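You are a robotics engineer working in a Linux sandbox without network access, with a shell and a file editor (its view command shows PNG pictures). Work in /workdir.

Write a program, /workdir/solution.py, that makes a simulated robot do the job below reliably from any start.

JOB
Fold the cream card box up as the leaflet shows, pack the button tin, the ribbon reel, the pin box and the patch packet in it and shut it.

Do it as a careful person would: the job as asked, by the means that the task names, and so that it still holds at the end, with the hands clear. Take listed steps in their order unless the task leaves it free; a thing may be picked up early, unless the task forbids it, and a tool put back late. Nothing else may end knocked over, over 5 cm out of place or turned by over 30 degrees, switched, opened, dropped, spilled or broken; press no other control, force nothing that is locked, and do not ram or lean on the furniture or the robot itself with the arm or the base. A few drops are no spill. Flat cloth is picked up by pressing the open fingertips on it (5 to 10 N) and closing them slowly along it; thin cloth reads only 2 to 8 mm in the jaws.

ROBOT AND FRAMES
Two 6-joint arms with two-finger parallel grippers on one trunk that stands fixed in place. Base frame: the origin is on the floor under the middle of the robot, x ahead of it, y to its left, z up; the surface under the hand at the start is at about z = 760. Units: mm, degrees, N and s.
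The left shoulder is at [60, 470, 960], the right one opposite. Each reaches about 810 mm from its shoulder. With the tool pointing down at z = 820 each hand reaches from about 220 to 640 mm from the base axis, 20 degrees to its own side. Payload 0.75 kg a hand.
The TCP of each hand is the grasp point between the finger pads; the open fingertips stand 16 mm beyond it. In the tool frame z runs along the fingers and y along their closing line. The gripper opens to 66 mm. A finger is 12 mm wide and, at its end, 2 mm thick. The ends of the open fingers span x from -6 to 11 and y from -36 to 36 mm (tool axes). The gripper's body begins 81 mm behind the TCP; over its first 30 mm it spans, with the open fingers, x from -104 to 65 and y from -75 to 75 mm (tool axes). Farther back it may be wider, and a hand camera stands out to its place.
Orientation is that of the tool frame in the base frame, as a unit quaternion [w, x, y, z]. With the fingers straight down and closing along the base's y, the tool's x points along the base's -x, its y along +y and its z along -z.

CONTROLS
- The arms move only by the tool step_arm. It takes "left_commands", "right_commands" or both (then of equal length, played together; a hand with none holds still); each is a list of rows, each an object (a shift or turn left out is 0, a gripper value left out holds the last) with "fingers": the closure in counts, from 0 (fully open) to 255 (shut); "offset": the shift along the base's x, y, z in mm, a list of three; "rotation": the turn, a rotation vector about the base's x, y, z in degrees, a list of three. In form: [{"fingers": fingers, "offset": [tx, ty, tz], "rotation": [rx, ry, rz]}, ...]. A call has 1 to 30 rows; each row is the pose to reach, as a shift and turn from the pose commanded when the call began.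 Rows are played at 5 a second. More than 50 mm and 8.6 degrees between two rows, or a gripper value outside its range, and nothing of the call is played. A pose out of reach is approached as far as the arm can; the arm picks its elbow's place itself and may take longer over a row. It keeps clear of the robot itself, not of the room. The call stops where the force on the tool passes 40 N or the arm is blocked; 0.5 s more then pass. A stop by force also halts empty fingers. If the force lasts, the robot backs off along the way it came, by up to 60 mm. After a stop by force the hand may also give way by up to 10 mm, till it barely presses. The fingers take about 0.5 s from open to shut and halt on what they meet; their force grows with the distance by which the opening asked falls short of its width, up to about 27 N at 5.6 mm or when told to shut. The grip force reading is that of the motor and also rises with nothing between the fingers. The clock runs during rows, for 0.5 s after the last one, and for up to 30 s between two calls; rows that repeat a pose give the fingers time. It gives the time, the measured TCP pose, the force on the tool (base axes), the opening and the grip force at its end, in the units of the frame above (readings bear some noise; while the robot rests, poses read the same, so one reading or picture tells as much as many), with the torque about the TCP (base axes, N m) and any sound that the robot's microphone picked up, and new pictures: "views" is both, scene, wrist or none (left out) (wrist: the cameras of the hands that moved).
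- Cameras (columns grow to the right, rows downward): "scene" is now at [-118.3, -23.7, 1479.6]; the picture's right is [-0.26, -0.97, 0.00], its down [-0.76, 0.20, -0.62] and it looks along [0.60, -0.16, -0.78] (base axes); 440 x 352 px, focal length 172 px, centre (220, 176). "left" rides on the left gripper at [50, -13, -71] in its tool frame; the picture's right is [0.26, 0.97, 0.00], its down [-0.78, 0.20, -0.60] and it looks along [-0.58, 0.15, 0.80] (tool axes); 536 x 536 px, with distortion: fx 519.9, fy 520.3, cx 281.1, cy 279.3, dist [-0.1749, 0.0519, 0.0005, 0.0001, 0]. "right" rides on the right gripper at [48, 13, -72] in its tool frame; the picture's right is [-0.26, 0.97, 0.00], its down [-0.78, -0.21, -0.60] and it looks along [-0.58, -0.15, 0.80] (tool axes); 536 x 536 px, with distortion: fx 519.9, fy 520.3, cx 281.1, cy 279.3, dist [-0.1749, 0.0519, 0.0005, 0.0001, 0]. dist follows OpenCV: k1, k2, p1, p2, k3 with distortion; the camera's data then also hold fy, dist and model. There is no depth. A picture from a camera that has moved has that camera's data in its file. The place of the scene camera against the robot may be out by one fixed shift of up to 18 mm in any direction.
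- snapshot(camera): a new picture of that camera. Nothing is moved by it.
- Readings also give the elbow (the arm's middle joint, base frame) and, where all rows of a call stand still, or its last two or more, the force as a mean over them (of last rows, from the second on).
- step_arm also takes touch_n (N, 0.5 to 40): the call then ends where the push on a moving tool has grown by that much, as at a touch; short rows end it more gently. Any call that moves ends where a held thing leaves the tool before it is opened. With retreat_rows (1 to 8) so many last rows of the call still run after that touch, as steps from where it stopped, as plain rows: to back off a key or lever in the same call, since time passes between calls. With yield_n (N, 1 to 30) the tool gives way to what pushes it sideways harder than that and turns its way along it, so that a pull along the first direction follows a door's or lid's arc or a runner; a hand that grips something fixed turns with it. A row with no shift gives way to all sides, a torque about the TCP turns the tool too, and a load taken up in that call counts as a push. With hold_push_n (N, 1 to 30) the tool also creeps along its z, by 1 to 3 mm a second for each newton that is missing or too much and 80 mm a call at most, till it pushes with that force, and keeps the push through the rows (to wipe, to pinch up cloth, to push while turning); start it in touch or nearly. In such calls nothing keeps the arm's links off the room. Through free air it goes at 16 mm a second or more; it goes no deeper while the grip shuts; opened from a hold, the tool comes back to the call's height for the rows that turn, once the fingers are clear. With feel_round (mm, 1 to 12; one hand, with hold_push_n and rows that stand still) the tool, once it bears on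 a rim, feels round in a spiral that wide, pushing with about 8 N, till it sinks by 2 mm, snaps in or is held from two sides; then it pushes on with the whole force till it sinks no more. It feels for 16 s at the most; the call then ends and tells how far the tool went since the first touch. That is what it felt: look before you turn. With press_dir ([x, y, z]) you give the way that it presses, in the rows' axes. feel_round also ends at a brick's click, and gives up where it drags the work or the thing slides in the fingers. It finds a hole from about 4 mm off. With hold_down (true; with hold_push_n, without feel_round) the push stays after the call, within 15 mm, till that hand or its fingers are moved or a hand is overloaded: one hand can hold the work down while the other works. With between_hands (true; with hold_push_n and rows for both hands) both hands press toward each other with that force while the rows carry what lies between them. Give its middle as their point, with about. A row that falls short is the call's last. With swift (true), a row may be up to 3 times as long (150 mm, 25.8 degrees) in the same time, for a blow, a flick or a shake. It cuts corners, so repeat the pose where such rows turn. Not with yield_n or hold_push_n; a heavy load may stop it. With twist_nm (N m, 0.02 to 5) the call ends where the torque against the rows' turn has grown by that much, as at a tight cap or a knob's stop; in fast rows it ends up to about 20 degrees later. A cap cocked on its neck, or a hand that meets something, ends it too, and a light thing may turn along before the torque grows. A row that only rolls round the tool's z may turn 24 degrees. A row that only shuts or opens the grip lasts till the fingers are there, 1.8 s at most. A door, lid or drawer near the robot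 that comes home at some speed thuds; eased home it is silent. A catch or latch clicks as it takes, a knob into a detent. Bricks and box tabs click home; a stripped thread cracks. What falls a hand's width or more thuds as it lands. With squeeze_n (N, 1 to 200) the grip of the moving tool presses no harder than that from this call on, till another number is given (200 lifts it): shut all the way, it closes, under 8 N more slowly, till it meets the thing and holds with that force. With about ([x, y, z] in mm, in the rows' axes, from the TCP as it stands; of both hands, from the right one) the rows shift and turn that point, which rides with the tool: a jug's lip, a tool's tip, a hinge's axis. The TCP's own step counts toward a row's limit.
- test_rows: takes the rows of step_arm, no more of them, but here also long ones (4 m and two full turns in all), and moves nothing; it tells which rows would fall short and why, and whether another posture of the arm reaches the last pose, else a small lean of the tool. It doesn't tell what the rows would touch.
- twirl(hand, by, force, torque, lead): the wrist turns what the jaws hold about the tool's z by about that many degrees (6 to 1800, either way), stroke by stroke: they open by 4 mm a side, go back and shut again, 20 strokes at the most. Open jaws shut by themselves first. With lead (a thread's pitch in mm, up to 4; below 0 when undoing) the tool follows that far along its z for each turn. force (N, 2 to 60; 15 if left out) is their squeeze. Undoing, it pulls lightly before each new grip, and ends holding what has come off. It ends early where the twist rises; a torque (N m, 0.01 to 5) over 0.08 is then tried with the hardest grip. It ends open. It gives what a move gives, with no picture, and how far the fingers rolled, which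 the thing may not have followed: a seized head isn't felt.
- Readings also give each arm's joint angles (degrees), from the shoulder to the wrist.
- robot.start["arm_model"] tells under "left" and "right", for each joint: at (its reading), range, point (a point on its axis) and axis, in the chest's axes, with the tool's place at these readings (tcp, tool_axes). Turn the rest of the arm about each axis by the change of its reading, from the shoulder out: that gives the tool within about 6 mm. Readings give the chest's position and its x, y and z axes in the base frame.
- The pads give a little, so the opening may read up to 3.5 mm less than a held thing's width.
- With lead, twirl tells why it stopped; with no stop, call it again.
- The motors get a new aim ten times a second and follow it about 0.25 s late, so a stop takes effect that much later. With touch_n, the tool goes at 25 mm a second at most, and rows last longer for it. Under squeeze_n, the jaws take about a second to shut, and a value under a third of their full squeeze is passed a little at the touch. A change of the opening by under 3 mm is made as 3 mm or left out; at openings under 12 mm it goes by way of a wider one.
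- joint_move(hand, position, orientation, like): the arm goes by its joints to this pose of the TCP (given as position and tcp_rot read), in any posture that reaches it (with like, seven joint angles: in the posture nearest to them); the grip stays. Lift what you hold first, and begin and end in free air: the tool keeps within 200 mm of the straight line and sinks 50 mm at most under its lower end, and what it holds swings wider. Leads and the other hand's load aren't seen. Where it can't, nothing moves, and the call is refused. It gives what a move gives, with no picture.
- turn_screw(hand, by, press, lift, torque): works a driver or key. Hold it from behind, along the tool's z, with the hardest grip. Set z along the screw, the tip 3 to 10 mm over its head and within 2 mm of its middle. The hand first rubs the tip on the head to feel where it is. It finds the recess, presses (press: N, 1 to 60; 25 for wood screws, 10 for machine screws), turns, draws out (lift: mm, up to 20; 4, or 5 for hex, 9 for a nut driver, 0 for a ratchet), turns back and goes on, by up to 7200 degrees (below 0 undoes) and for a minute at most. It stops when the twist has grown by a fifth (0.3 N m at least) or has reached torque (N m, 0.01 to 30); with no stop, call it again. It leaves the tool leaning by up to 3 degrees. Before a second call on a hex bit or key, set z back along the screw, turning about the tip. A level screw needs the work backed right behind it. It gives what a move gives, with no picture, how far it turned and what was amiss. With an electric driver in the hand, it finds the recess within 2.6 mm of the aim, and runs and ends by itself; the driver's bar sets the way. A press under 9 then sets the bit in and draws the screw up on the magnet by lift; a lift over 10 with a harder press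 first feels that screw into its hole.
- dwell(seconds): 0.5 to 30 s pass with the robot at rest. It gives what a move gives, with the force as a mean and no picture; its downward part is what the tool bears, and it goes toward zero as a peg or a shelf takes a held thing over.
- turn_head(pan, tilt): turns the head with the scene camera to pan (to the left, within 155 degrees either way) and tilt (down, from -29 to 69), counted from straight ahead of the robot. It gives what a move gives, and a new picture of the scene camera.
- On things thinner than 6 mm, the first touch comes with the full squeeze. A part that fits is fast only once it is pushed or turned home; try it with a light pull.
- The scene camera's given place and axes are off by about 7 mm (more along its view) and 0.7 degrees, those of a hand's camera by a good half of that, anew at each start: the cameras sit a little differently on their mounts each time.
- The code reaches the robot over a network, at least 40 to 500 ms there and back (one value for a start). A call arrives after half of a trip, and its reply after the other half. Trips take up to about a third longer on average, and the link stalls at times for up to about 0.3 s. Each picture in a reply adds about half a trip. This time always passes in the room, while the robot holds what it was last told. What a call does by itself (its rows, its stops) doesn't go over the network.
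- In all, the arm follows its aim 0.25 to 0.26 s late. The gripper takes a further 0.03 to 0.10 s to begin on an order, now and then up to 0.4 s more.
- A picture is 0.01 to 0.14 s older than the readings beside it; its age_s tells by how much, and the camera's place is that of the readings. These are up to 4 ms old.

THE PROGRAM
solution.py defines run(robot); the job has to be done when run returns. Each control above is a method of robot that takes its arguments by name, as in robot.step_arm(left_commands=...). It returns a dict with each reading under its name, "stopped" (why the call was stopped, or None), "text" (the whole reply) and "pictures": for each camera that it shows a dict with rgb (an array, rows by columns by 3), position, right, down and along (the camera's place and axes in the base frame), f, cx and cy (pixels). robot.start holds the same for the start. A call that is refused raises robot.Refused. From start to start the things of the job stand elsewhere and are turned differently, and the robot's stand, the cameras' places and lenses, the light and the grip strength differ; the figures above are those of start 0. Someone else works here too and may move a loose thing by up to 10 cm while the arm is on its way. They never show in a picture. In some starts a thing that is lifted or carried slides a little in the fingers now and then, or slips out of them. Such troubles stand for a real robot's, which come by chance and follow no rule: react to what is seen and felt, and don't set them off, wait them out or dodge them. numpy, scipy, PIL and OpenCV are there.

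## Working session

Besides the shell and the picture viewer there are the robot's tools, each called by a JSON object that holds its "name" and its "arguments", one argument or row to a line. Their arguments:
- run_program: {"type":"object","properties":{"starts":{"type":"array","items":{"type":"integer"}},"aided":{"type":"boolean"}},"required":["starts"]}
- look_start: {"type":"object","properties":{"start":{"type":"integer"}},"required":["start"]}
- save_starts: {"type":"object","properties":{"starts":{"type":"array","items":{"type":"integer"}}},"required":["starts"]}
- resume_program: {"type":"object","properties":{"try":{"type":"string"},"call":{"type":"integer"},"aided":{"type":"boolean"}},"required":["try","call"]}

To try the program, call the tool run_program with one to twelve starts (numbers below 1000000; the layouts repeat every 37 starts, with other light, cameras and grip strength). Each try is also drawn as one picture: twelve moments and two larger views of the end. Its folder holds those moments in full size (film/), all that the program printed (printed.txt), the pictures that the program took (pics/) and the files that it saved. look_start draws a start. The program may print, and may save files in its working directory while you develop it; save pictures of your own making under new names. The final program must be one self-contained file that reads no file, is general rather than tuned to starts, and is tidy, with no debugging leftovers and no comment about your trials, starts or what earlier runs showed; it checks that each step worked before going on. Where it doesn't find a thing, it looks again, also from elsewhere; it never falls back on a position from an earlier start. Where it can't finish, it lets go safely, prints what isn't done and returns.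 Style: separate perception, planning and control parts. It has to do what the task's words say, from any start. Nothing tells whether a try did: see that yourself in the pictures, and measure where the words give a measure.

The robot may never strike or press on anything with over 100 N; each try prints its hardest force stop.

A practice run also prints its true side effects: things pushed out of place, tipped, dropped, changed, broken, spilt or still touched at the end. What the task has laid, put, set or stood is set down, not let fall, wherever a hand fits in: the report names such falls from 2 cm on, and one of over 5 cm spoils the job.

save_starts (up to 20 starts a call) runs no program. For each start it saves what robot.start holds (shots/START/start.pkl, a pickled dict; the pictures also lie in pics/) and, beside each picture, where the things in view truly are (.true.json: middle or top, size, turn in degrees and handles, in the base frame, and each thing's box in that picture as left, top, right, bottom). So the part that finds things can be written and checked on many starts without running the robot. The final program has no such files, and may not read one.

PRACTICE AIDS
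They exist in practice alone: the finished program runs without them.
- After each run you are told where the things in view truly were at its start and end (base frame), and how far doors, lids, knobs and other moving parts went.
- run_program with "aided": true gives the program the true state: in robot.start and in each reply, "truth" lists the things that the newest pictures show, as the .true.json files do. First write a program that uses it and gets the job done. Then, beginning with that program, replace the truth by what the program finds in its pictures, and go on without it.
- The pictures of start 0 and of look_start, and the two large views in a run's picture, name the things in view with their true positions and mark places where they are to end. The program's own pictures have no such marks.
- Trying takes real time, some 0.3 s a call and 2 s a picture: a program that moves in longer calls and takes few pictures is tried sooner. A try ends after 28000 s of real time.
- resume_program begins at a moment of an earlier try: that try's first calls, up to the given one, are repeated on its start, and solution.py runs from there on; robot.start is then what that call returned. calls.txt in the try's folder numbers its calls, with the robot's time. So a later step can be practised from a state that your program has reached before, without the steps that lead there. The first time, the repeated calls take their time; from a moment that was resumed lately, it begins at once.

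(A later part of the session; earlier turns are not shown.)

{"name": "run_program", "arguments": {
  "starts": [27,10,14,5],
  "aided": true
}}

```text
start 27: the program ran to its end; ended at 2523 s after 1379 calls; force stops 2, the hardest at 40 N; side effects: none; picture: runs/103_start27/film.png
truly, at the start (base frame, mm): cream card box middle [405.0, -202.0, 761.0], turned 178.0 degrees; button tin middle [392.0, 184.0, 774.0], turned -83.0 degrees; cream card box inside top [405.0, -204.0, 763.0], turned 178.0 degrees; ribbon reel middle [317.0, 88.0, 774.0], turned -83.0 degrees; pin box middle [402.0, 98.0, 773.0], turned -83.0 degrees; patch packet middle [306.0, 173.0, 774.0], turned -83.0 degrees; wooden tray middle [354.0, 136.0, 766.0], turned -83.0 degrees; cream card box right front ear middle [288.0, -80.0, 761.0], turned to -0.0 degrees (shut 90.0, open 0.0); cream card box right side middle [283.0, -197.0, 761.0], turned to 0.0 degrees (shut 90.0, open 0.0); cream card box inner wall middle [412.0, -27.0, 761.0], turned to 0.0 degrees (shut 90.0, open 0.0); cream card box front wall middle [410.0, -85.0, 761.0], turned to -0.0 degrees (shut 90.0, open 0.0); cream card box wall top middle [411.0, -56.0, 761.0], turned to 0.0 degrees (shut 90.0, open 0.0); cream card box right back ear middle [279.0, -314.0, 761.0], turned to 0.0 degrees (shut 90.0, open 0.0); cream card box left front ear middle [531.0, -89.0, 761.0], turned to -0.0 degrees (shut 90.0, open 0.0); cream card box back wall middle [401.0, -319.0, 761.0], turned to -0.0 degrees (shut 90.0, open 0.0); cream card box left side middle [527.0, -207.0, 761.0], turned to -0.0 degrees (shut 90.0, open 0.0)
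truly, at the end (base frame, mm): cream card box middle [385.0, -209.0, 761.0], turned 176.0 degrees; blue shorts middle [319.0, 491.0, 791.0], its own corners (two of the hem, then the upper outer ends) [[270.0, 507.0, 761.0], [312.0, 391.0, 761.0], [353.0, 440.0, 761.0], [350.0, 485.0, 761.0]], the middle of its top edge [412.0, 521.0, 765.0], 26% lying open; wooden tray middle [354.0, 136.0, 766.0], turned -83.0 degrees; cream card box back wall middle [378.0, -301.0, 787.0], turned to 87.5 degrees (shut 90.0, open 0.0); red t-shirt middle [536.0, 500.0, 792.0], its own corners (two of the hem, then the upper outer ends) [[457.0, 496.0, 761.0], [529.0, 504.0, 761.0], [585.0, 402.0, 761.0], [481.0, 577.0, 761.0]], the middle of its top edge [620.0, 478.0, 765.0], 20% lying open; wrist strap middle [526.0, -680.0, 762.0]; cream card box lid middle [385.0, -216.0, 813.0], turned to 91.9 degrees (shut 90.0, open 0.0); cream card box right lid wing middle [296.0, -206.0, 794.0], turned to 97.9 degrees (shut 90.0, open 0.0); charging cable plug middle [575.0, -698.0, 763.0], turned -54.0 degrees; cream card box right side middle [289.0, -202.0, 787.0], turned to 89.7 degrees (shut 90.0, open 0.0); cream card box left lid wing middle [473.0, -219.0, 794.0], turned to 100.1 degrees (shut 90.0, open 0.0); handwritten list middle [644.0, 227.0, 760.0], its own corners [[517.0, 241.0, 760.0], [588.0, 112.0, 760.0], [772.0, 212.0, 760.0], [701.0, 342.0, 760.0]], 100% lying open; cream card box left side middle [482.0, -216.0, 787.0], turned to 89.4 degrees (shut 90.0, open 0.0)
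truly, parts that move: cream card box right front ear turns from 90 (shut) to 0 (open) degrees: -0 at the start, -27.9 to 149.8 on the way, 89.6 at the end; cream card box right side turns from 90 (shut) to 0 (open) degrees: 0 at the start, 0 to 147.7 on the way, 89.7 at the end; cream card box inner wall turns from 90 (shut) to 0 (open) degrees: 0 at the start, 0 to 153.8 on the way, 100.2 at the end; cream card box front wall turns from 90 (shut) to 0 (open) degrees: -0 at the start, -0.1 to 92.5 on the way, 89.6 at the end; cream card box wall top turns from 90 (shut) to 0 (open) degrees: 0 at the start, -0.1 to 80.6 on the way, 78.9 at the end; cream card box right back ear turns from 90 (shut) to 0 (open) degrees: 0 at the start, -27.9 to 164.5 on the way, 89.4 at the end; cream card box left front ear turns from 90 (shut) to 0 (open) degrees: -0 at the start, -22.1 to 143.6 on the way, 89.6 at the end; cream card box back wall turns from 90 (shut) to 0 (open) degrees: -0 at the start, -1.5 to 90.6 on the way, 87.5 at the end

start 10: the program ran to its end; ended at 2673 s after 1310 calls; force stops 1, the hardest at 40 N; side effects: none; picture: runs/103_start10/film.png
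truly, at the start (base frame, mm): cream card box middle [394.0, -154.0, 761.0], turned 169.0 degrees; button tin middle [445.0, 169.0, 774.0], turned -175.0 degrees; cream card box inside top [394.0, -155.0, 763.0], turned 169.0 degrees; ribbon reel middle [353.0, 248.0, 774.0], turned -175.0 degrees; pin box middle [359.0, 163.0, 773.0], turned -175.0 degrees; patch packet middle [438.0, 255.0, 774.0], turned -175.0 degrees; wooden tray middle [399.0, 209.0, 766.0], turned -175.0 degrees; cream card box right front ear middle [297.0, -15.0, 761.0], turned to -0.0 degrees (shut 90.0, open 0.0); cream card box front wall middle [416.0, -38.0, 761.0], turned to -0.0 degrees (shut 90.0, open 0.0); cream card box right side middle [274.0, -131.0, 761.0], turned to 0.0 degrees (shut 90.0, open 0.0); cream card box wall top middle [422.0, -10.0, 761.0], turned to -0.0 degrees (shut 90.0, open 0.0); cream card box inner wall middle [427.0, 18.0, 761.0], turned to -0.0 degrees (shut 90.0, open 0.0); cream card box left front ear middle [536.0, -61.0, 761.0], turned to -0.0 degrees (shut 90.0, open 0.0); cream card box right back ear middle [253.0, -245.0, 761.0], turned to 0.0 degrees (shut 90.0, open 0.0); cream card box back wall middle [372.0, -269.0, 761.0], turned to -0.0 degrees (shut 90.0, open 0.0); cream card box left side middle [514.0, -177.0, 761.0], turned to 0.0 degrees (shut 90.0, open 0.0)
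truly, at the end (base frame, mm): cream card box middle [373.0, -191.0, 761.0], turned 174.0 degrees; wooden tray middle [399.0, 209.0, 766.0], turned -175.0 degrees; blue shorts middle [369.0, 541.0, 791.0], its own corners (two of the hem, then the upper outer ends) [[320.0, 557.0, 761.0], [362.0, 441.0, 761.0], [403.0, 490.0, 761.0], [400.0, 535.0, 761.0]], the middle of its top edge [462.0, 571.0, 765.0], 26% lying open; cream card box back wall middle [363.0, -284.0, 787.0], turned to 87.7 degrees (shut 90.0, open 0.0); cream card box right back ear middle [296.0, -272.0, 787.0], turned to 89.5 degrees (shut 90.0, open 0.0); wrist strap middle [576.0, -630.0, 762.0]; cream card box lid middle [372.0, -198.0, 809.0], turned to 94.5 degrees (shut 90.0, open 0.0); cream card box right lid wing middle [284.0, -187.0, 789.0], turned to 98.2 degrees (shut 90.0, open 0.0); cream card box right side middle [277.0, -181.0, 787.0], turned to 89.7 degrees (shut 90.0, open 0.0); red t-shirt middle [586.0, 550.0, 792.0], its own corners (two of the hem, then the upper outer ends) [[507.0, 546.0, 761.0], [579.0, 554.0, 761.0], [635.0, 452.0, 761.0], [531.0, 627.0, 761.0]], the middle of its top edge [670.0, 528.0, 765.0], 20% lying open; cream card box left side middle [469.0, -201.0, 787.0], turned to 89.7 degrees (shut 90.0, open 0.0)
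truly, parts that move: cream card box right front ear turns from 90 (shut) to 0 (open) degrees: -0 at the start, -26.6 to 147.1 on the way, 89.6 at the end; cream card box front wall turns from 90 (shut) to 0 (open) degrees: -0 at the start, -0.1 to 90.5 on the way, 89.5 at the end; cream card box right side turns from 90 (shut) to 0 (open) degrees: 0 at the start, 0 to 147.9 on the way, 89.7 at the end; cream card box wall top turns from 90 (shut) to 0 (open) degrees: -0 at the start, -0.2 to 82.8 on the way, 81.1 at the end; cream card box inner wall turns from 90 (shut) to 0 (open) degrees: -0 at the start, -0 to 150.1 on the way, 98 at the end; cream card box left front ear turns from 90 (shut) to 0 (open) degrees: -0 at the start, -33.7 to 142.4 on the way, 89.6 at the end; cream card box right back ear turns from 90 (shut) to 0 (open) degrees: 0 at the start, -26.8 to 168 on the way, 89.5 at the end; cream card box back wall turns from 90 (shut) to 0 (open) degrees: -0 at the start, -2 to 90.6 on the way, 87.7 at the end

start 14: the program ran to its end; ended at 2646 s after 1326 calls; force stops 3, the hardest at 44 N; side effects: none; picture: runs/103_start14/film.png
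truly, at the start (base frame, mm): cream card box middle [347.0, -204.0, 761.0], turned -175.0 degrees; button tin middle [426.0, 180.0, 774.0], turned -87.0 degrees; cream card box inside top [347.0, -206.0, 763.0], turned -175.0 degrees; ribbon reel middle [344.0, 89.0, 774.0], turned -87.0 degrees; pin box middle [430.0, 94.0, 773.0], turned -87.0 degrees; patch packet middle [340.0, 175.0, 774.0], turned -87.0 degrees; wooden tray middle [385.0, 135.0, 766.0], turned -87.0 degrees; cream card box inner wall middle [333.0, -30.0, 761.0], turned to 0.0 degrees (shut 90.0, open 0.0); cream card box wall top middle [335.0, -58.0, 761.0], turned to -0.0 degrees (shut 90.0, open 0.0); cream card box front wall middle [337.0, -87.0, 761.0], turned to -0.0 degrees (shut 90.0, open 0.0); cream card box left front ear middle [459.0, -77.0, 761.0], turned to -0.0 degrees (shut 90.0, open 0.0); cream card box right front ear middle [215.0, -97.0, 761.0], turned to 0.0 degrees (shut 90.0, open 0.0); cream card box right side middle [225.0, -214.0, 761.0], turned to 0.0 degrees (shut 90.0, open 0.0); cream card box left side middle [468.0, -194.0, 761.0], turned to 0.0 degrees (shut 90.0, open 0.0); cream card box back wall middle [356.0, -321.0, 761.0], turned to -0.0 degrees (shut 90.0, open 0.0); cream card box right back ear middle [234.0, -330.0, 761.0], turned to 0.0 degrees (shut 90.0, open 0.0)
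truly, at the end (base frame, mm): cream card box middle [400.0, -189.0, 761.0], turned 175.0 degrees; blue shorts middle [319.0, 491.0, 791.0], its own corners (two of the hem, then the upper outer ends) [[270.0, 507.0, 761.0], [312.0, 391.0, 761.0], [353.0, 440.0, 761.0], [350.0, 485.0, 761.0]], the middle of its top edge [412.0, 521.0, 765.0], 26% lying open; wooden tray middle [385.0, 135.0, 766.0], turned -87.0 degrees; cream card box back wall middle [391.0, -281.0, 787.0], turned to 87.6 degrees (shut 90.0, open 0.0); cream card box right back ear middle [324.0, -271.0, 787.0], turned to 89.4 degrees (shut 90.0, open 0.0); red t-shirt middle [536.0, 500.0, 792.0], its own corners (two of the hem, then the upper outer ends) [[457.0, 496.0, 761.0], [529.0, 504.0, 761.0], [585.0, 402.0, 761.0], [481.0, 577.0, 761.0]], the middle of its top edge [620.0, 478.0, 765.0], 20% lying open; wrist strap middle [526.0, -680.0, 762.0]; charging cable plug middle [575.0, -698.0, 763.0], turned -54.0 degrees; cream card box lid middle [399.0, -196.0, 812.0], turned to 92.4 degrees (shut 90.0, open 0.0); cream card box right lid wing middle [311.0, -184.0, 793.0], turned to 97.6 degrees (shut 90.0, open 0.0); handwritten list middle [644.0, 227.0, 760.0], its own corners [[517.0, 241.0, 760.0], [588.0, 112.0, 760.0], [772.0, 212.0, 760.0], [701.0, 342.0, 760.0]], 100% lying open; cream card box right side middle [304.0, -180.0, 787.0], turned to 89.3 degrees (shut 90.0, open 0.0); cream card box left lid wing middle [488.0, -201.0, 793.0], turned to 100.2 degrees (shut 90.0, open 0.0); cream card box left side middle [496.0, -198.0, 787.0], turned to 90.0 degrees (shut 90.0, open 0.0); leaflet middle [681.0, -307.0, 893.0], turned -98.0 degrees; power bank middle [611.0, -765.0,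 772.0], turned -101.0 degrees
truly, parts that move: cream card box inner wall turns from 90 (shut) to 0 (open) degrees: 0 at the start, 0 to 150.3 on the way, 99.1 at the end; cream card box wall top turns from 90 (shut) to 0 (open) degrees: -0 at the start, -0.1 to 80.4 on the way, 80 at the end; cream card box front wall turns from 90 (shut) to 0 (open) degrees: -0 at the start, -0.2 to 92.3 on the way, 89.5 at the end; cream card box left front ear turns from 90 (shut) to 0 (open) degrees: -0 at the start, -15.9 to 143.1 on the way, 89.6 at the end; cream card box right front ear turns from 90 (shut) to 0 (open) degrees: 0 at the start, -31.1 to 149.7 on the way, 89.6 at the end; cream card box right side turns from 90 (shut) to 0 (open) degrees: 0 at the start, -0.3 to 149.2 on the way, 89.3 at the end; cream card box left side turns from 90 (shut) to 0 (open) degrees: 0 at the start, 0 to 142.7 on the way, 90 at the end; cream card box back wall turns from 90 (shut) to 0 (open) degrees: -0 at the start, -0.9 to 90.6 on the way, 87.6 at the end

start 5: the program ran to its end; ended at 2696 s after 1384 calls; force stops 0; side effects: none; picture: runs/103_start5/film.png
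truly, at the start (base frame, mm): cream card box middle [445.0, -250.0, 761.0], turned 180.0 degrees; button tin middle [423.0, 169.0, 774.0], turned -93.0 degrees; cream card box inside top [445.0, -252.0, 763.0], turned 180.0 degrees; ribbon reel middle [333.0, 87.0, 774.0], turned -93.0 degrees; pin box middle [419.0, 83.0, 773.0], turned -93.0 degrees; patch packet middle [337.0, 173.0, 774.0], turned -93.0 degrees; wooden tray middle [378.0, 128.0, 766.0], turned -93.0 degrees; cream card box right side middle [323.0, -250.0, 761.0], turned to 0.0 degrees (shut 90.0, open 0.0); cream card box right front ear middle [323.0, -133.0, 761.0], turned to -0.0 degrees (shut 90.0, open 0.0); cream card box front wall middle [445.0, -133.0, 761.0], turned to -0.0 degrees (shut 90.0, open 0.0); cream card box wall top middle [445.0, -104.0, 761.0], turned to 0.0 degrees (shut 90.0, open 0.0); cream card box inner wall middle [445.0, -76.0, 761.0], turned to 0.0 degrees (shut 90.0, open 0.0); cream card box right back ear middle [323.0, -367.0, 761.0], turned to 0.0 degrees (shut 90.0, open 0.0); cream card box back wall middle [445.0, -368.0, 761.0], turned to -0.0 degrees (shut 90.0, open 0.0); cream card box left side middle [567.0, -250.0, 761.0], turned to -0.0 degrees (shut 90.0, open 0.0); cream card box left front ear middle [567.0, -133.0, 761.0], turned to -0.0 degrees (shut 90.0, open 0.0)
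truly, at the end (base frame, mm): cream card box middle [399.0, -206.0, 761.0], turned 172.0 degrees; blue shorts middle [369.0, 441.0, 791.0], its own corners (two of the hem, then the upper outer ends) [[320.0, 457.0, 761.0], [362.0, 341.0, 761.0], [403.0, 390.0, 761.0], [400.0, 435.0, 761.0]], the middle of its top edge [462.0, 471.0, 765.0], 26% lying open; wooden tray middle [378.0, 128.0, 766.0], turned -93.0 degrees; cream card box back wall middle [386.0, -298.0, 787.0], turned to 87.5 degrees (shut 90.0, open 0.0); red t-shirt middle [586.0, 450.0, 792.0], its own corners (two of the hem, then the upper outer ends) [[507.0, 446.0, 761.0], [579.0, 454.0, 761.0], [635.0, 352.0, 761.0], [531.0, 527.0, 761.0]], the middle of its top edge [670.0, 428.0, 765.0], 20% lying open; cream card box lid middle [398.0, -213.0, 813.0], turned to 92.1 degrees (shut 90.0, open 0.0); wrist strap middle [576.0, -730.0, 762.0]; cream card box right lid wing middle [309.0, -197.0, 793.0], turned to 96.1 degrees (shut 90.0, open 0.0); cream card box left lid wing middle [486.0, -221.0, 793.0], turned to 100.0 degrees (shut 90.0, open 0.0); cream card box right side middle [303.0, -193.0, 787.0], turned to 89.6 degrees (shut 90.0, open 0.0); cream card box left side middle [495.0, -219.0, 787.0], turned to 89.6 degrees (shut 90.0, open 0.0)
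truly, parts that move: cream card box right side turns from 90 (shut) to 0 (open) degrees: 0 at the start, 0 to 138 on the way, 89.6 at the end; cream card box right front ear turns from 90 (shut) to 0 (open) degrees: -0 at the start, -7.6 to 148.2 on the way, 89.6 at the end; cream card box front wall turns from 90 (shut) to 0 (open) degrees: -0 at the start, -0.1 to 92.1 on the way, 89.5 at the end; cream card box wall top turns from 90 (shut) to 0 (open) degrees: 0 at the start, -0.1 to 81 on the way, 79.3 at the end; cream card box inner wall turns from 90 (shut) to 0 (open) degrees: 0 at the start, 0 to 154.9 on the way, 99.8 at the end; cream card box right back ear turns from 90 (shut) to 0 (open) degrees: 0 at the start, -7.6 to 168.9 on the way, 89.4 at the end; cream card box back wall turns from 90 (shut) to 0 (open) degrees: -0 at the start, -2.9 to 90.5 on the way, 87.5 at the end; cream card box left side turns from 90 (shut) to 0 (open) degrees: -0 at the start, -0 to 146.2 on the way, 89.6 at the end
```

```bash
cd /workdir; grep -E "FAIL|END|STOP|SHORT|^CK" runs/103_*/log.txt | sed 's/runs.103_//; s/.log.txt//' | cut -c1-200 | awk '/CK/{printf "%s ", $2"="$3; next} {print}'; cat runs/103_start*/printed.txt | head
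```

```text
find_work=130.6 start10:  STOP row 3 (right hand):  at 40 N  t577 bend:2306 bend:1612
fold_sides=631.4 fold_ears=797.5 crease_hem=922.0 crease_front=1034.7 tuck_front=1220.5 crease_lid=1728.0 raise_lid=1891.4 pack=2377.3 shut=2663.2 start10:END 2673.2 fe-=90 front=90 s-=90 top=81 inner=98 fe+=90 be-=90 back=88 s+=90 w-=98 lid=94 be+=90 flap=85 w+=99
find_work=66.0 start14:  STOP row 3 (right hand):  at 40 N  t211 bend:2306 bend:1612
start14:  STOP row 3 (right hand):  at 40 N  t244 bend:2306 bend:1612
fold_sides=591.4 fold_ears=759.9 crease_hem=887.1 crease_front=980.9 start14:  SHORT left h n: row 1 (row 1: the arm would meet the robot's body; short by 5.0 mm and 1.0 degrees)
start14:  SHORT left h n: row 1 (row 1: the arm would meet the robot's body; short by 6.0 mm and 1.0 degrees)
start14:  SHORT left h n: row 1 (row 1: the arm would meet the robot's body; short by 7.0 mm and 1.0 degrees)
start14:  SHORT left h n: row 1 (row 1: the arm would meet the robot's body; short by 7.0 mm and 1.0 degrees)
start14:  SHORT left h n: row 1 (row 1: the arm would meet the robot's body; short by 3.0 mm and 0.0 degrees)
start14:  SHORT left h n: row 1 (row 1: the arm would meet the robot's body; short by 5.0 mm and 1.0 degrees)
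start14:  SHORT left h n: row 1 (row 1: the arm would meet the robot's body; short by 5.0 mm and 1.0 degrees)
tuck_front=1194.8 crease_lid=1777.0 raise_lid=1940.0 pack=2344.2 start14:  STOP row 3 (right hand):  at 44 N  t2471 servo:2335 servo:1483
shut=2635.6 start14:END 2645.5 inner=99 top=80 front=90 fe+=90 fe-=90 s-=89 s+=90 back=88 be-=89 w-=98 lid=92 be+=90 w+=100 flap=87
find_work=63.7 start27:  STOP row 6 (right hand):  at 40 N  t388 bend:2306 bend:1612
fold_sides=504.5 fold_ears=654.8 crease_hem=814.6 crease_front=914.0 start27:  SHORT left h n: row 1 (row 1: the arm would meet the robot's body; short by 5.0 mm and 1.0 degrees)
start27:  SHORT left h n: row 1 (row 1: the arm would meet the robot's body; short by 5.0 mm and 1.0 degrees)
start27:  SHORT left h n: row 1 (row 1: the arm would meet the robot's body; short by 7.0 mm and 1.0 degrees)
start27:  SHORT left h n: row 1 (row 1: the arm would meet the robot's body; short by 7.0 mm and 1.0 degrees)
start27:  SHORT left h n: row 1 (row 1: the arm would meet the robot's body; short by 5.0 mm and 1.0 degrees)
start27:  SHORT left h n: row 1 (row 1: the arm would meet the robot's body; short by 4.0 mm and 1.0 degrees)
start27:  SHORT left h n: row 1 (row 1: the arm would meet the robot's body; short by 5.0 mm and 1.0 degrees)
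tuck_front=1111.6 start27:  STOP row 8 (right hand):  at 40 N  t1582 bend:2306 bend:1612
crease_lid=1710.0 raise_lid=1872.7 pack=2327.3 shut=2514.3 start27:END 2523.3 fe-=90 s-=90 inner=100 front=90 top=79 be-=89 fe+=90 back=88 s+=89 w-=98 lid=92 be+=89 flap=88 w+=100
find_work=59.2 fold_sides=607.2 fold_ears=775.6 crease_hem=969.0 crease_front=1114.5 tuck_front=1345.0 crease_lid=1889.9 raise_lid=2048.5 pack=2479.1 shut=2686.6 start5:END 2696.1 s-=90 fe-=90 front=90 top=79 inner=100 be-=89 back=88 s+=90 fe+=90 w-=96 lid=92 flap=88 be+=89 w+=100
```

View /workdir/runs/103_start10/film.png

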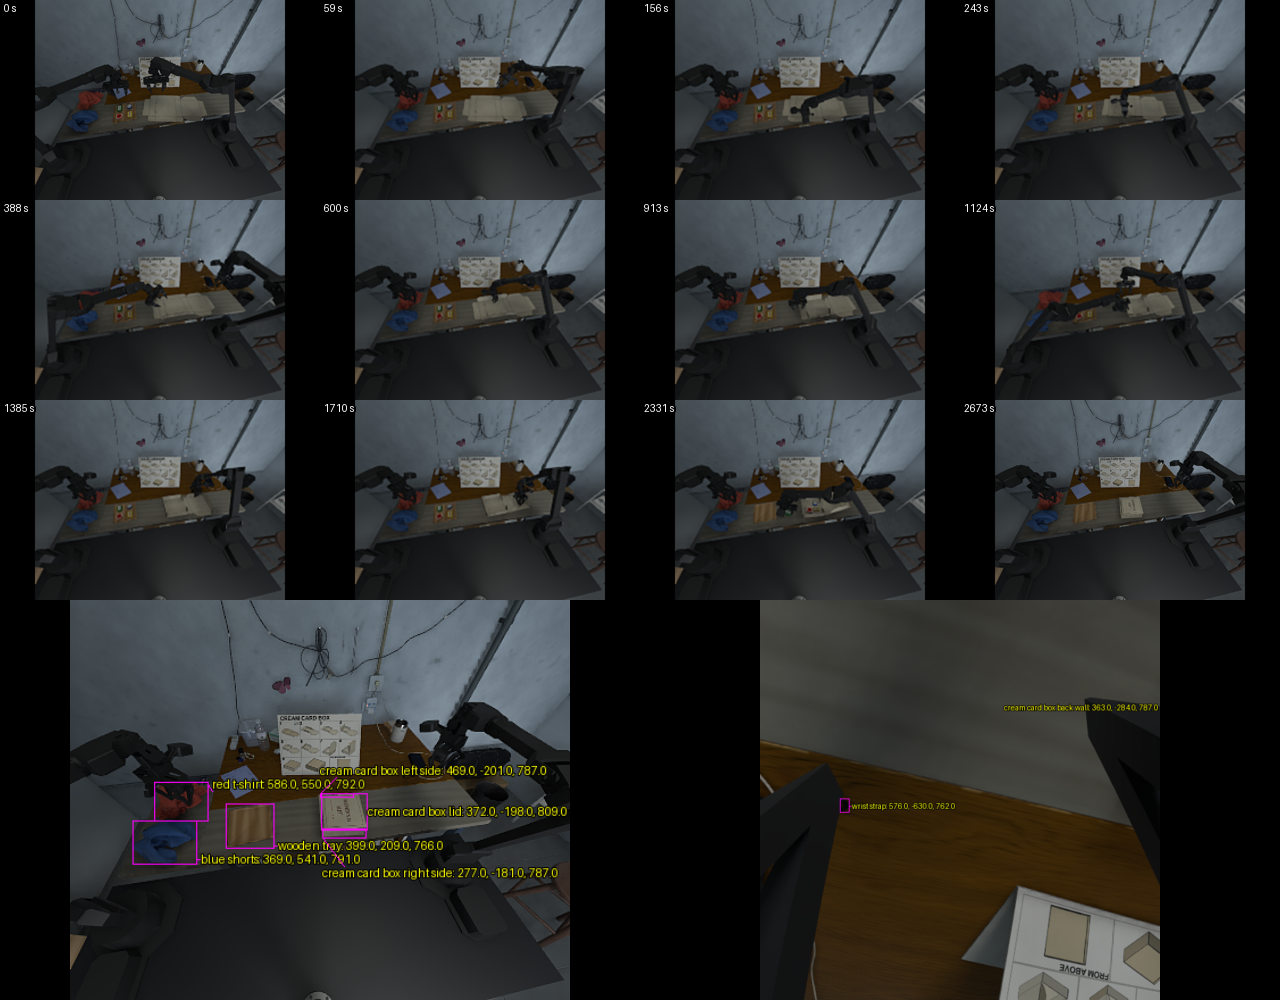

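```bash
cd /workdir; f(){ awk -v a=$2 -v b=$3 '{t=substr($2,2)+0} t>=a && t<=b' runs/$1/trace.txt | sed 's/^[0-9]* //; s/ [a-z_/]*\/\([a-z_]*\) / \1 /' | cut -c1-170 | grep -v "survey\|travel"; }; f 103_start14 1030 1085; echo; f 103_start14 2440 2500; sed -n '/^def plan_wall/,/^def plan_press/p' src/c_planning.py; grep -n "def ease" -A16 src/a_geometry.py
```

```text
t1031 servo r[31 -63 10][31 3 11] e[1 0 1] F[0 0 1] g66/0 B[2 3 0] 
t1032 servo r[31 -64 9][31 2 9] e[1 -1 -1] F[1 1 2] g66/0 B[2 3 0] 
t1033 servo r[29 -63 9][30 3 9] e[-0 -0 -1] F[-0 0 0] g66/0 B[2 3 0] 
t1034 stand r[28 -64 3][29 2 3] e[-1 -1 -0] F[1 -0 0] g66/0 B[2 3 0] 
t1036 press r[28 -64 2][28 2 2] e[-2 -1 -1] F[2 2 16] g66/0 B[2 3 0] 
t1037 press r[28 -64 2][28 2 2] e[-2 -1 -1] F[2 1 19] g66/0 B[2 3 0] 
t1047 servo r[28 -64 2][28 2 2] e[-2 -1 -1] F[1 1 19] g66/0 l[-70 154 11][-56 110 59] e[-1 -0 -0] F[-1 4 2] g66/0 B[2 3 0] inner=106 top=3
t1053 servo r[28 -64 2][28 2 2] e[-2 -1 -1] F[1 1 19] g66/0 l[-65 97 45][-52 53 92] e[4 4 -4] F[-4 8 1] g66/0 B[2 3 0] inner=79 top=1 front=91 fe+=96 fe-=91 s-=82 s+=76
t1054 servo r[28 -64 2][28 2 2] e[-2 -1 -1] F[-0 -1 21] g66/0 l[-65 94 46][-51 51 93] e[4 2 -3] F[-1 8 -0] g66/0 B[2 2 0] front=92 fe+=98 fe-=105
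t1055 servo r[28 -64 2][28 2 2] e[-2 -1 -1] F[-0 0 22] g66/0 l[-65 94 46][-51 51 94] e[4 2 -2] F[1 5 1] g66/0 B[2 2 0] fe-=107
t1056 servo r[28 -64 2][28 2 2] e[-2 -1 -1] F[1 -1 22] g66/0 l[-66 95 45][-52 51 93] e[3 2 -3] F[-1 5 -0] g66/0 B[2 2 0] fe-=104
t1058 servo r[29 -65 2][28 1 2] e[-2 -2 -1] F[-0 -1 21] g65/0 l[-68 93 39][-57 61 74] e[-0 -1 4] F[2 1 2] g49/0 B[2 1 1] inner=78 fe+=97 fe-=100
t1059 servo r[29 -65 2][28 1 2] e[-2 -2 -1] F[-0 1 20] g65/0 l[-67 93 37][-57 61 73] e[-0 -1 3] F[-0 5 2] g49/0 B[2 1 1] fe-=102
t1060 servo r[29 -65 2][28 1 2] e[-2 -2 -1] F[1 -1 20] g65/0 l[-68 94 33][-57 62 68] e[-1 0 -2] F[-1 4 2] g49/1 B[2 1 1] front=90 fe+=93 fe-=90
t1062 servo r[29 -65 2][28 1 2] e[-2 -2 -1] F[1 -2 18] g65/0 l[-67 93 32][-57 59 65] e[-0 -1 2] F[-4 12 5] g49/2 B[2 1 1] inner=79 front=92 fe+=96 fe-=99
t1062 servo r[29 -65 2][28 1 2] e[-2 -2 -1] F[-0 -1 20] g66/0 l[-67 93 31][-57 59 64] e[-0 -1 1] F[-4 10 6] g49/1 B[2 1 1] 
t1064 servo r[29 -65 2][29 1 2] e[-1 -2 -1] F[1 -1 20] g66/0 l[-66 93 33][-57 59 60] e[0 -1 4] F[-3 12 7] g45/3 B[2 1 1] inner=85 top=3 s+=78
t1066 servo r[29 -65 2][29 0 2] e[-1 -2 -1] F[-0 -1 20] g66/0 l[-65 92 35][-57 59 58] e[1 -2 8] F[-2 10 10] g42/4 B[2 0 1] inner=89
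t1067 servo r[29 -65 1][29 0 1] e[-1 -2 -2] F[0 -1 21] g66/0 l[-65 92 36][-57 60 57] e[1 -3 10] F[-3 14 10] g39/14 B[3 0 1] inner=93 top=1 fe-=97 s+=79
t1069 ease_off r[28 -65 2][29 0 1] e[-1 -2 -1] F[-0 -2 15] g66/0 B[3 0 1] inner=96 fe-=96
t1070 rise r[27 -65 9][27 1 9] e[-3 -2 -1] F[1 0 -2] g66/0 B[2 -2 1] inner=98 fe+=95 fe-=94 s+=80
t1072 rise r[30 -63 70][30 3 70] e[0 -0 -55] F[1 0 0] g66/0 B[6 -5 4] inner=106 top=3 front=88 fe+=89 fe-=89 s+=82
t1074 rise r[33 -62 132][33 4 132] e[3 1 7] F[0 -0 -2] g66/0 B[6 -5 4] 
t1077 swing_down r[56 49 125][56 101 125] e[-2 -1 0] F[-3 -2 -0] g52/0 B[6 -5 4] 
t1080 servo r[58 50 76][58 102 76] e[-0 1 0] F[-0 1 1] g52/0 B[6 -5 4] 
t1082 servo r[58 50 56][57 102 56] e[-0 1 -1] F[-0 1 2] g52/0 B[6 -5 4] 
t1083 servo r[58 52 48][58 101 48] e[0 2 2] F[-0 0 4] g49/0 B[6 -5 4] 
t1085 servo r[58 55 37][58 99 37] e[-0 1 1] F[-1 0 4] g43/0 B[6 -3 4] inner=119 top=4 front=90 s-=83 s+=83

t2449 servo l[-32 125 62][-32 125 62] e[-2 0 -1] F[-2 3 1] g0/22 B[7 4 0] 
t2450 servo l[-30 124 63][-30 124 63] e[0 -1 0] F[-1 2 0] g0/22 B[7 4 0] 
t2454 servo l[-27 87 64][-27 87 64] e[3 1 1] F[-5 8 -2] g0/22 B[7 5 0] lid=55 flap=70
t2455 servo l[-26 86 64][-26 86 64] e[4 1 1] F[-2 3 0] g0/22 B[8 5 0] flap=71
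t2456 servo l[-27 86 64][-27 86 64] e[3 0 1] F[2 2 -0] g0/22 B[8 5 0] 
t2457 servo r[-20 -103 47][-23 -53 77] e[2 1 2] F[-1 -4 9] g58/0 l[-27 86 64][-27 86 64] e[3 0 1] F[2 2 -1] g0/22 B[8 5 0] 
t2459 servo r[-20 -102 48][-23 -54 76] e[2 1 2] F[-0 -2 10] g56/1 l[-28 87 63][-28 87 63] e[2 1 -0] F[-0 5 -1] g0/22 B[8 5 0] flap=70
t2460 servo r[-20 -102 48][-23 -55 76] e[2 1 2] F[0 -2 11] g56/2 l[-28 87 63][-28 87 63] e[2 1 0] F[0 2 -0] g0/22 B[8 5 0] back=89 lid=56
t2461 servo l[-28 81 58][-28 81 58] e[2 4 -3] F[-3 9 -2] g0/21 B[8 5 0] flap=80
t2462 servo l[-28 78 61][-28 78 61] e[2 1 0] F[-1 6 -1] g0/22 B[8 5 0] lid=54 flap=83
t2464 servo l[-28 77 62][-28 77 62] e[2 -0 1] F[3 3 -1] g0/21 B[8 5 0] flap=84
t2464 servo l[-28 78 60][-28 78 60] e[2 1 -1] F[4 0 -2] g0/22 B[8 5 0] 
t2466 servo r[-18 -103 52][-22 -54 77] e[3 1 6] F[-8 -8 17] g55/1 l[-28 77 59][-28 77 59] e[2 0 -2] F[3 3 -3] g0/22 B[8 6 0] back=91 lid=53 flap=86
t2467 servo l[-28 78 59][-28 78 59] e[2 1 -2] F[5 0 -3] g0/21 B[8 6 0] 
t2469 servo r[-16 -103 55][-20 -52 77] e[5 1 9] F[-10 -12 27] g55/0 l[-29 80 58][-29 80 58] e[1 3 -3] F[1 5 -4] g0/22 B[9 8 1] 
t2470 servo l[-29 81 58][-29 81 58] e[1 4 -3] F[2 5 -5] g0/22 B[9 8 1] 
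t2471 servo r[-13 -102 57][-18 -51 78] e[8 1 13] F[1 -1 2] g55/0 l[-29 81 58][-29 81 58] e[1 4 -3] F[-2 2 0] g0/22 B[11 9 1] flap=77
t2473 lead_flap l[-26 100 87][-26 100 87] e[4 -6 17] F[4 -5 -1] g0/22 B[12 9 1] lid=52 flap=55
t2475 let_go l[-26 100 87][-26 100 87] e[4 -6 17] F[3 -5 -1] g0/21 B[12 9 1] 
t2477 let_go l[-40 132 149][-40 132 149] e[4 -6 18] F[3 -5 -0] g0/22 B[12 9 1] 
t2497 servo r[-29 -111 50][-30 -64 78] e[3 0 4] F[1 1 2] g55/0 B[4 1 0] back=89 lid=51
t2498 servo r[-32 -111 47][-33 -64 75] e[0 0 1] F[1 1 3] g55/0 B[4 1 0] back=90 lid=52
t2499 servo r[-33 -113 46][-35 -66 74] e[-1 -1 -1] F[0 0 2] g55/1 B[4 1 0] 
t2500 servo r[-35 -113 44][-36 -65 72] e[-2 -1 -2] F[-1 -1 2] g55/0 B[4 1 0] lid=54
def plan_wall(arm, box, others):
    """For the left hand, from the front: raising the wall, and laying the inner wall over."""
    def paths(option):
        tilt, lean, turn = option
        start = box.angles['front'] - 18
        points = [section('front', 91.5 + np.interp(angle, (55, 90), (36, 46)), front=angle)
                  for angle in np.linspace(start, 90, 8)]
        points = [(y, max(z, 11.0)) for y, z in points]
        lift = [across(box, -62, point + OPEN * heading(132), point, turn, lean)
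                for point in np.array([(points[0][0] + 28, points[0][1])] + points)]
        lay = []
        for slope, radius in ((-20, 30), (-5, 30), (8, 30), (20, 30), (30, 29), (42, 25), (52, 24)):
            point, down = on_hem(slope, radius), np.interp(slope, (-15, 25), (48, tilt))
            lay.append(across(box, -62, point, (94, point[1] - (94 - point[0]) * np.tan(np.radians(down))), turn, lean))
        return lift, lay

    def poses(option):
        return [T for path in paths(option) for T, _ in path]

    def cost(option):
        near = min(clearance(A, B) for A in poses(option)[-4::3] for B in others)
        return (0.1 * (abs(option[1]) + option[0]) + 0.2 * abs(wrap(option[2], 180))
                + max(0.0, 34 - lowest(poses(option))) + 0.5 * max(0.0, 12 - near))

    return paths(easiest(arm, itertools.product((32, 39, 46), (0, 10, -10), (0, 180, 168, -168)), poses, cost))


def plan_press(arm, box, other, q):
229:    def ease(self, *path):
230-        """How many degrees the joints keep inside their ranges along a path; negative if it can't be done."""
231-        Q = [self.joints(T) for T in path]
232-        if any(q is None for q in Q):
233-            return -999.0
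234-        Q = np.array(Q)
235-        if len(Q) > 1 and np.abs(np.diff(Q, axis=0)).max() > 150:
236-            return -500.0
237-        return float(min((Q - RANGES[:, 0]).min(), (RANGES[:, 1] - Q).min()))
238-
239-
240-# ======================================================================================
241-# Model of the box
242-# ======================================================================================
243-# Box frame: origin under the middle of the floor, y toward the front wall, z up.
244-# '+' names the panels on the side of +x, which lies away from the robot.
245-
```

```bash
cd /workdir; f(){ awk -v a=$2 -v b=$3 '{t=substr($2,2)+0} t>=a && t<=b' runs/$1/trace.txt | sed 's/^[0-9]* //; s/ [a-z_/]*\/\([a-z_]*\) / \1 /' | cut -c1-190 | grep -v "survey\|travel"; }; f 103_start14 2400 2448; f 103_start14 2497 2560; sed -n '/^CK pack/,$p' runs/103_start14/log.txt | cut -c1-220; sed -n '/^def behind/,$p' src/c_planning.py
```

```text
t2400 swing_lid l[-98 34 67][-98 34 67] e[-0 1 4] F[1 -4 -3] g0/21 B[3 -1 0] 
t2400 relax l[-98 34 68][-98 34 68] e[-0 0 5] F[0 -0 -2] g0/21 B[3 0 0] flap=53
t2402 let_go l[-97 34 69][-97 34 69] e[0 0 6] F[-1 1 -1] g0/21 B[3 0 0] 
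t2405 let_go l[-96 90 133][-96 90 133] e[1 -1 1] F[2 -5 -0] g0/21 B[3 7 -2] back=90 lid=37 flap=47
t2408 servo r[-29 -5 90][-29 11 97] e[1 1 2] F[-2 -1 2] g18/0 B[3 7 -2] lid=64
t2409 servo r[-28 -5 88][-28 11 96] e[2 1 0] F[-1 -0 2] g18/0 B[3 7 -2] lid=66
t2413 swing_lid r[-30 -106 58][-29 -45 75] e[1 1 2] F[2 1 1] g64/0 B[3 8 -2] back=89 lid=62
t2417 servo r[-31 -92 45][-30 -42 75] e[-0 -1 -0] F[0 -1 2] g58/0 B[2 12 -3] back=90 lid=59
t2418 servo r[-32 -92 44][-32 -43 73] e[-2 -2 -2] F[-1 -1 2] g58/0 B[2 12 -3] lid=61
t2419 servo r[-32 -92 44][-32 -42 73] e[-2 -1 -2] F[-2 -2 1] g58/0 B[2 12 -3] 
t2420 servo r[-32 -91 44][-32 -41 73] e[-2 -0 -1] F[-2 -2 1] g57/0 B[2 13 -3] 
t2497 servo r[-29 -111 50][-30 -64 78] e[3 0 4] F[1 1 2] g55/0 B[4 1 0] back=89 lid=51
t2498 servo r[-32 -111 47][-33 -64 75] e[0 0 1] F[1 1 3] g55/0 B[4 1 0] back=90 lid=52
t2499 servo r[-33 -113 46][-35 -66 74] e[-1 -1 -1] F[0 0 2] g55/1 B[4 1 0] 
t2500 servo r[-35 -113 44][-36 -65 72] e[-2 -1 -2] F[-1 -1 2] g55/0 B[4 1 0] lid=54
t2523 servo l[-31 118 97][-31 118 97] e[-1 0 -1] F[-3 4 0] g0/19 B[4 2 0] 
t2528 servo l[-30 81 73][-30 81 73] e[0 -1 -1] F[-4 7 -0] g0/19 B[4 2 0] flap=79
t2529 servo r[-33 -113 44][-35 -66 72] e[-2 -1 -2] F[-2 -3 5] g55/0 l[-30 81 74][-30 81 74] e[-0 -1 -0] F[-3 6 -0] g0/19 B[4 2 0] 
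t2530 servo r[-33 -112 45][-35 -65 72] e[-2 0 -2] F[-0 -2 1] g55/0 l[-30 81 74][-30 81 74] e[-0 -1 0] F[-3 5 1] g0/19 B[4 2 0] 
t2531 servo r[-32 -112 45][-34 -65 73] e[-1 0 -2] F[-2 -2 0] g55/0 l[-30 81 75][-30 81 75] e[-0 -1 1] F[-2 6 0] g0/19 B[5 2 0] 
t2533 servo l[-30 72 65][-30 72 65] e[0 -2 4] F[-3 5 2] g0/19 B[5 2 0] back=89 lid=56 flap=94
t2534 servo l[-29 71 65][-29 71 65] e[1 -3 4] F[-2 3 3] g0/19 B[5 2 0] flap=96
t2535 servo l[-30 72 62][-30 72 62] e[0 -2 1] F[-2 3 2] g0/19 B[5 2 0] back=87 lid=59 flap=93
t2536 servo l[-30 73 61][-30 73 61] e[0 -1 0] F[1 1 2] g0/19 B[5 2 0] 
t2538 servo r[-26 -110 49][-28 -61 74] e[5 3 3] F[-1 -2 -0] g55/0 l[-28 74 61][-28 74 61] e[2 0 -0] F[1 1 0] g0/19 B[8 3 0] flap=92
t2539 servo r[-26 -110 50][-28 -61 74] e[5 2 4] F[1 -0 0] g55/0 l[-28 75 60][-28 75 60] e[2 1 -1] F[2 2 1] g0/19 B[8 3 0] 
t2540 servo r[-27 -110 50][-29 -61 74] e[4 2 4] F[3 -0 2] g55/0 l[-29 76 60][-29 76 60] e[1 2 -1] F[-1 1 1] g0/19 B[8 3 0] lid=60 flap=91
t2541 servo r[-28 -111 49][-30 -62 74] e[3 1 3] F[2 -0 4] g55/0 l[-29 75 59][-29 75 59] e[1 1 -2] F[1 -0 -0] g0/20 B[8 3 0] 
t2542 servo r[-30 -113 48][-32 -63 73] e[1 -0 2] F[3 -1 5] g55/0 l[-30 76 58][-30 76 58] e[0 2 -3] F[3 -2 -0] g0/19 B[7 3 1] back=86 lid=62 flap=89
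t2543 servo l[-30 76 58][-30 76 58] e[0 2 -3] F[1 -1 -0] g0/19 B[7 3 1] 
t2544 servo r[-30 -115 51][-32 -64 72] e[1 -2 5] F[-3 -6 18] g56/2 l[-29 78 58][-29 78 58] e[1 4 -3] F[-4 6 -3] g0/19 B[7 3 1] back=84 be-=91 lid=64 flap=86
t2545 servo l[-29 77 58][-29 77 58] e[1 3 -3] F[-4 7 -3] g0/19 B[7 3 1] 
t2547 servo r[-30 -114 50][-32 -62 67] e[1 -1 4] F[-0 -2 15] g56/2 l[-28 75 59][-28 75 59] e[2 1 -2] F[3 -0 -2] g0/20 B[7 3 1] be-=89 lid=72 be+=89 flap=102
t2548 servo r[-31 -113 47][-33 -60 64] e[1 0 1] F[1 -1 17] g56/2 l[-29 75 58][-29 75 58] e[1 1 -3] F[3 -1 -4] g0/18 B[7 2 1] back=86 lid=76 flap=105
t2550 ease_off l[-28 76 57][-28 76 57] e[2 2 -4] F[3 -2 -2] g0/19 B[5 0 1] lid=83 flap=104
t2551 relax l[-28 77 57][-28 77 57] e[2 3 -4] F[-1 3 -0] g0/19 B[5 0 1] back=87 flap=103
t2553 lead_flap l[-30 98 74][-30 98 74] e[1 -1 1] F[5 -4 -1] g0/19 B[5 -1 1] lid=84 flap=92
t2554 let_go l[-30 98 75][-30 98 75] e[1 -1 2] F[4 -5 -1] g0/19 B[4 -1 1] 
t2557 let_go l[-45 131 134][-45 131 134] e[1 -0 1] F[3 -4 0] g0/19 B[4 -1 1] 
t2558 relax r[-33 -113 42][-34 -60 59] e[-1 0 -4] F[1 -1 -2] g55/0 B[4 -1 1] 
CK pack 2344.2 inner=99 top=80 front=90 fe+=90 fe-=90 s-=90 s+=90 back=26 be-=92 w-=98 lid=-1 be+=92 w+=101 flap=54
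 t2352 l v104 [388 -210 -4] [-4 -1 0] 0.77/544 
 t2373 r v105 [389 -208 -4] [-3 1 -0] 0.71/424 w+=101(-5 1.0)
 t2435 l v107(x2) [387 -196 -7] [-6 -3 -0] 0.69/228 s-=89(+5 0.9) lid=59(+17 0.5) w+=101(-5 0.0) flap=48(+28 0.8)
  STOP row 3 (right hand):  at 44 N  t2471 servo:2335 servo:1483
 t2482 l v108 [396 -188 -6] [-4 0 -0] 0.62/230 lid=52(+16 0.5) w+=101(-5 0.0)
 t2511 l v110(x2) [396 -187 -6] [-4 -1 -0] 0.72/397 flap=55(+5 0.9)
 t2563 l v111 [395 -190 -5] [-5 -1 -0] 0.71/250 
 t2590 r v112 [397 -186 -6] [-3 3 -1] 0.68/270 be-=89(-6 0.2) back=87(+14 0.7) lid=85(-10 0.7) w+=100(-64 0.4) flap=92(-32 0.0)
  closure 175 back=87 lid=85 flap=92
 t2623 r v113 [396 -189 -5] [-4 -0 -0] 0.74/301 be-=89(-6 0.0) lid=92(-0 0.8) w+=100(-64 0.0)
  closure 180 back=88 lid=92 flap=87
CK shut 2635.6 inner=99 top=80 front=90 fe+=90 fe-=90 s-=89 s+=90 back=88 be-=89 w-=98 lid=92 be+=89 w+=100 flap=87
END 2645.5 inner=99 top=80 front=90 fe+=90 fe-=90 s-=89 s+=90 back=88 be-=89 w-=98 lid=92 be+=90 w+=100 flap=87
def behind(box, total, out=0.0):
    """Pose and gap with a fingertip behind the lid, where the back wall and the lid are bent by a total angle."""
    back = np.interp(total, (25, 95, 104), (25, 85, 90))
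    dip, radius = np.interp(total, (25, 120, 160), (40, 50, 66)), np.interp(total, (130, 158), (153, 110))
    out += (173 - radius) * np.tan(np.radians(max(0.0, dip + 23 - total))) + 2 * (total < 130)
    point = section('lid', -142.7 - radius, out, back=back, lid=total - back)
    return tip_pose(box.facing(rot('x', 90 - dip)), box.point(SHUTTING_X, *point), 9.0), 18.0


def brace(box, total, wide=False):
    """For the right hand: one fingertip on the lid, the other behind the back wall, or if wide still clear of it."""
    angles = {'back': 90, 'lid': total - 90}
    front = section('lid', -194 if wide else -197, **angles)
    rear = front - OPEN * heading(173 - total) if wide else section('back', -136, -3.0, **angles)
    return across(box, SHUTTING_X, rear, front)


def plan_flap(arm, box, depth):
    """For the left hand, from the front: the back of its shut fingers is a shoehorn for the flap's edge.

    The poses bend the flap, and end with the fingertips that much behind the front wall, just over its height.
    """
    edges = [section('flap', -358.6, back=89.5, lid=np.clip(box.closure(), 154, 164) - 89.5, flap=flap)
             for flap in np.linspace(np.clip(box.angles['flap'], 38, 62) - 12, 90, 6)]
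    points = [(y - 2, max(z - 17, 63)) for y, z in edges] + [(83 - depth, 61)]
    points.insert(0, np.add(points[0], (16, 0)))

    def path(option):
        tilt, lean, turn = option
        R = box.facing(rot('x', -tilt) @ rot('y', lean) @ rot('z', turn))
        return [tip_pose(R, box.point(SHUTTING_X, *point)) for point in points]

    return path(easiest(arm, itertools.product((28, 32, 36, 40), (0, 12, -12), (0, 180)), path,
                        lambda option: 0.9 * option[0] + 0.1 * abs(option[1])))
```

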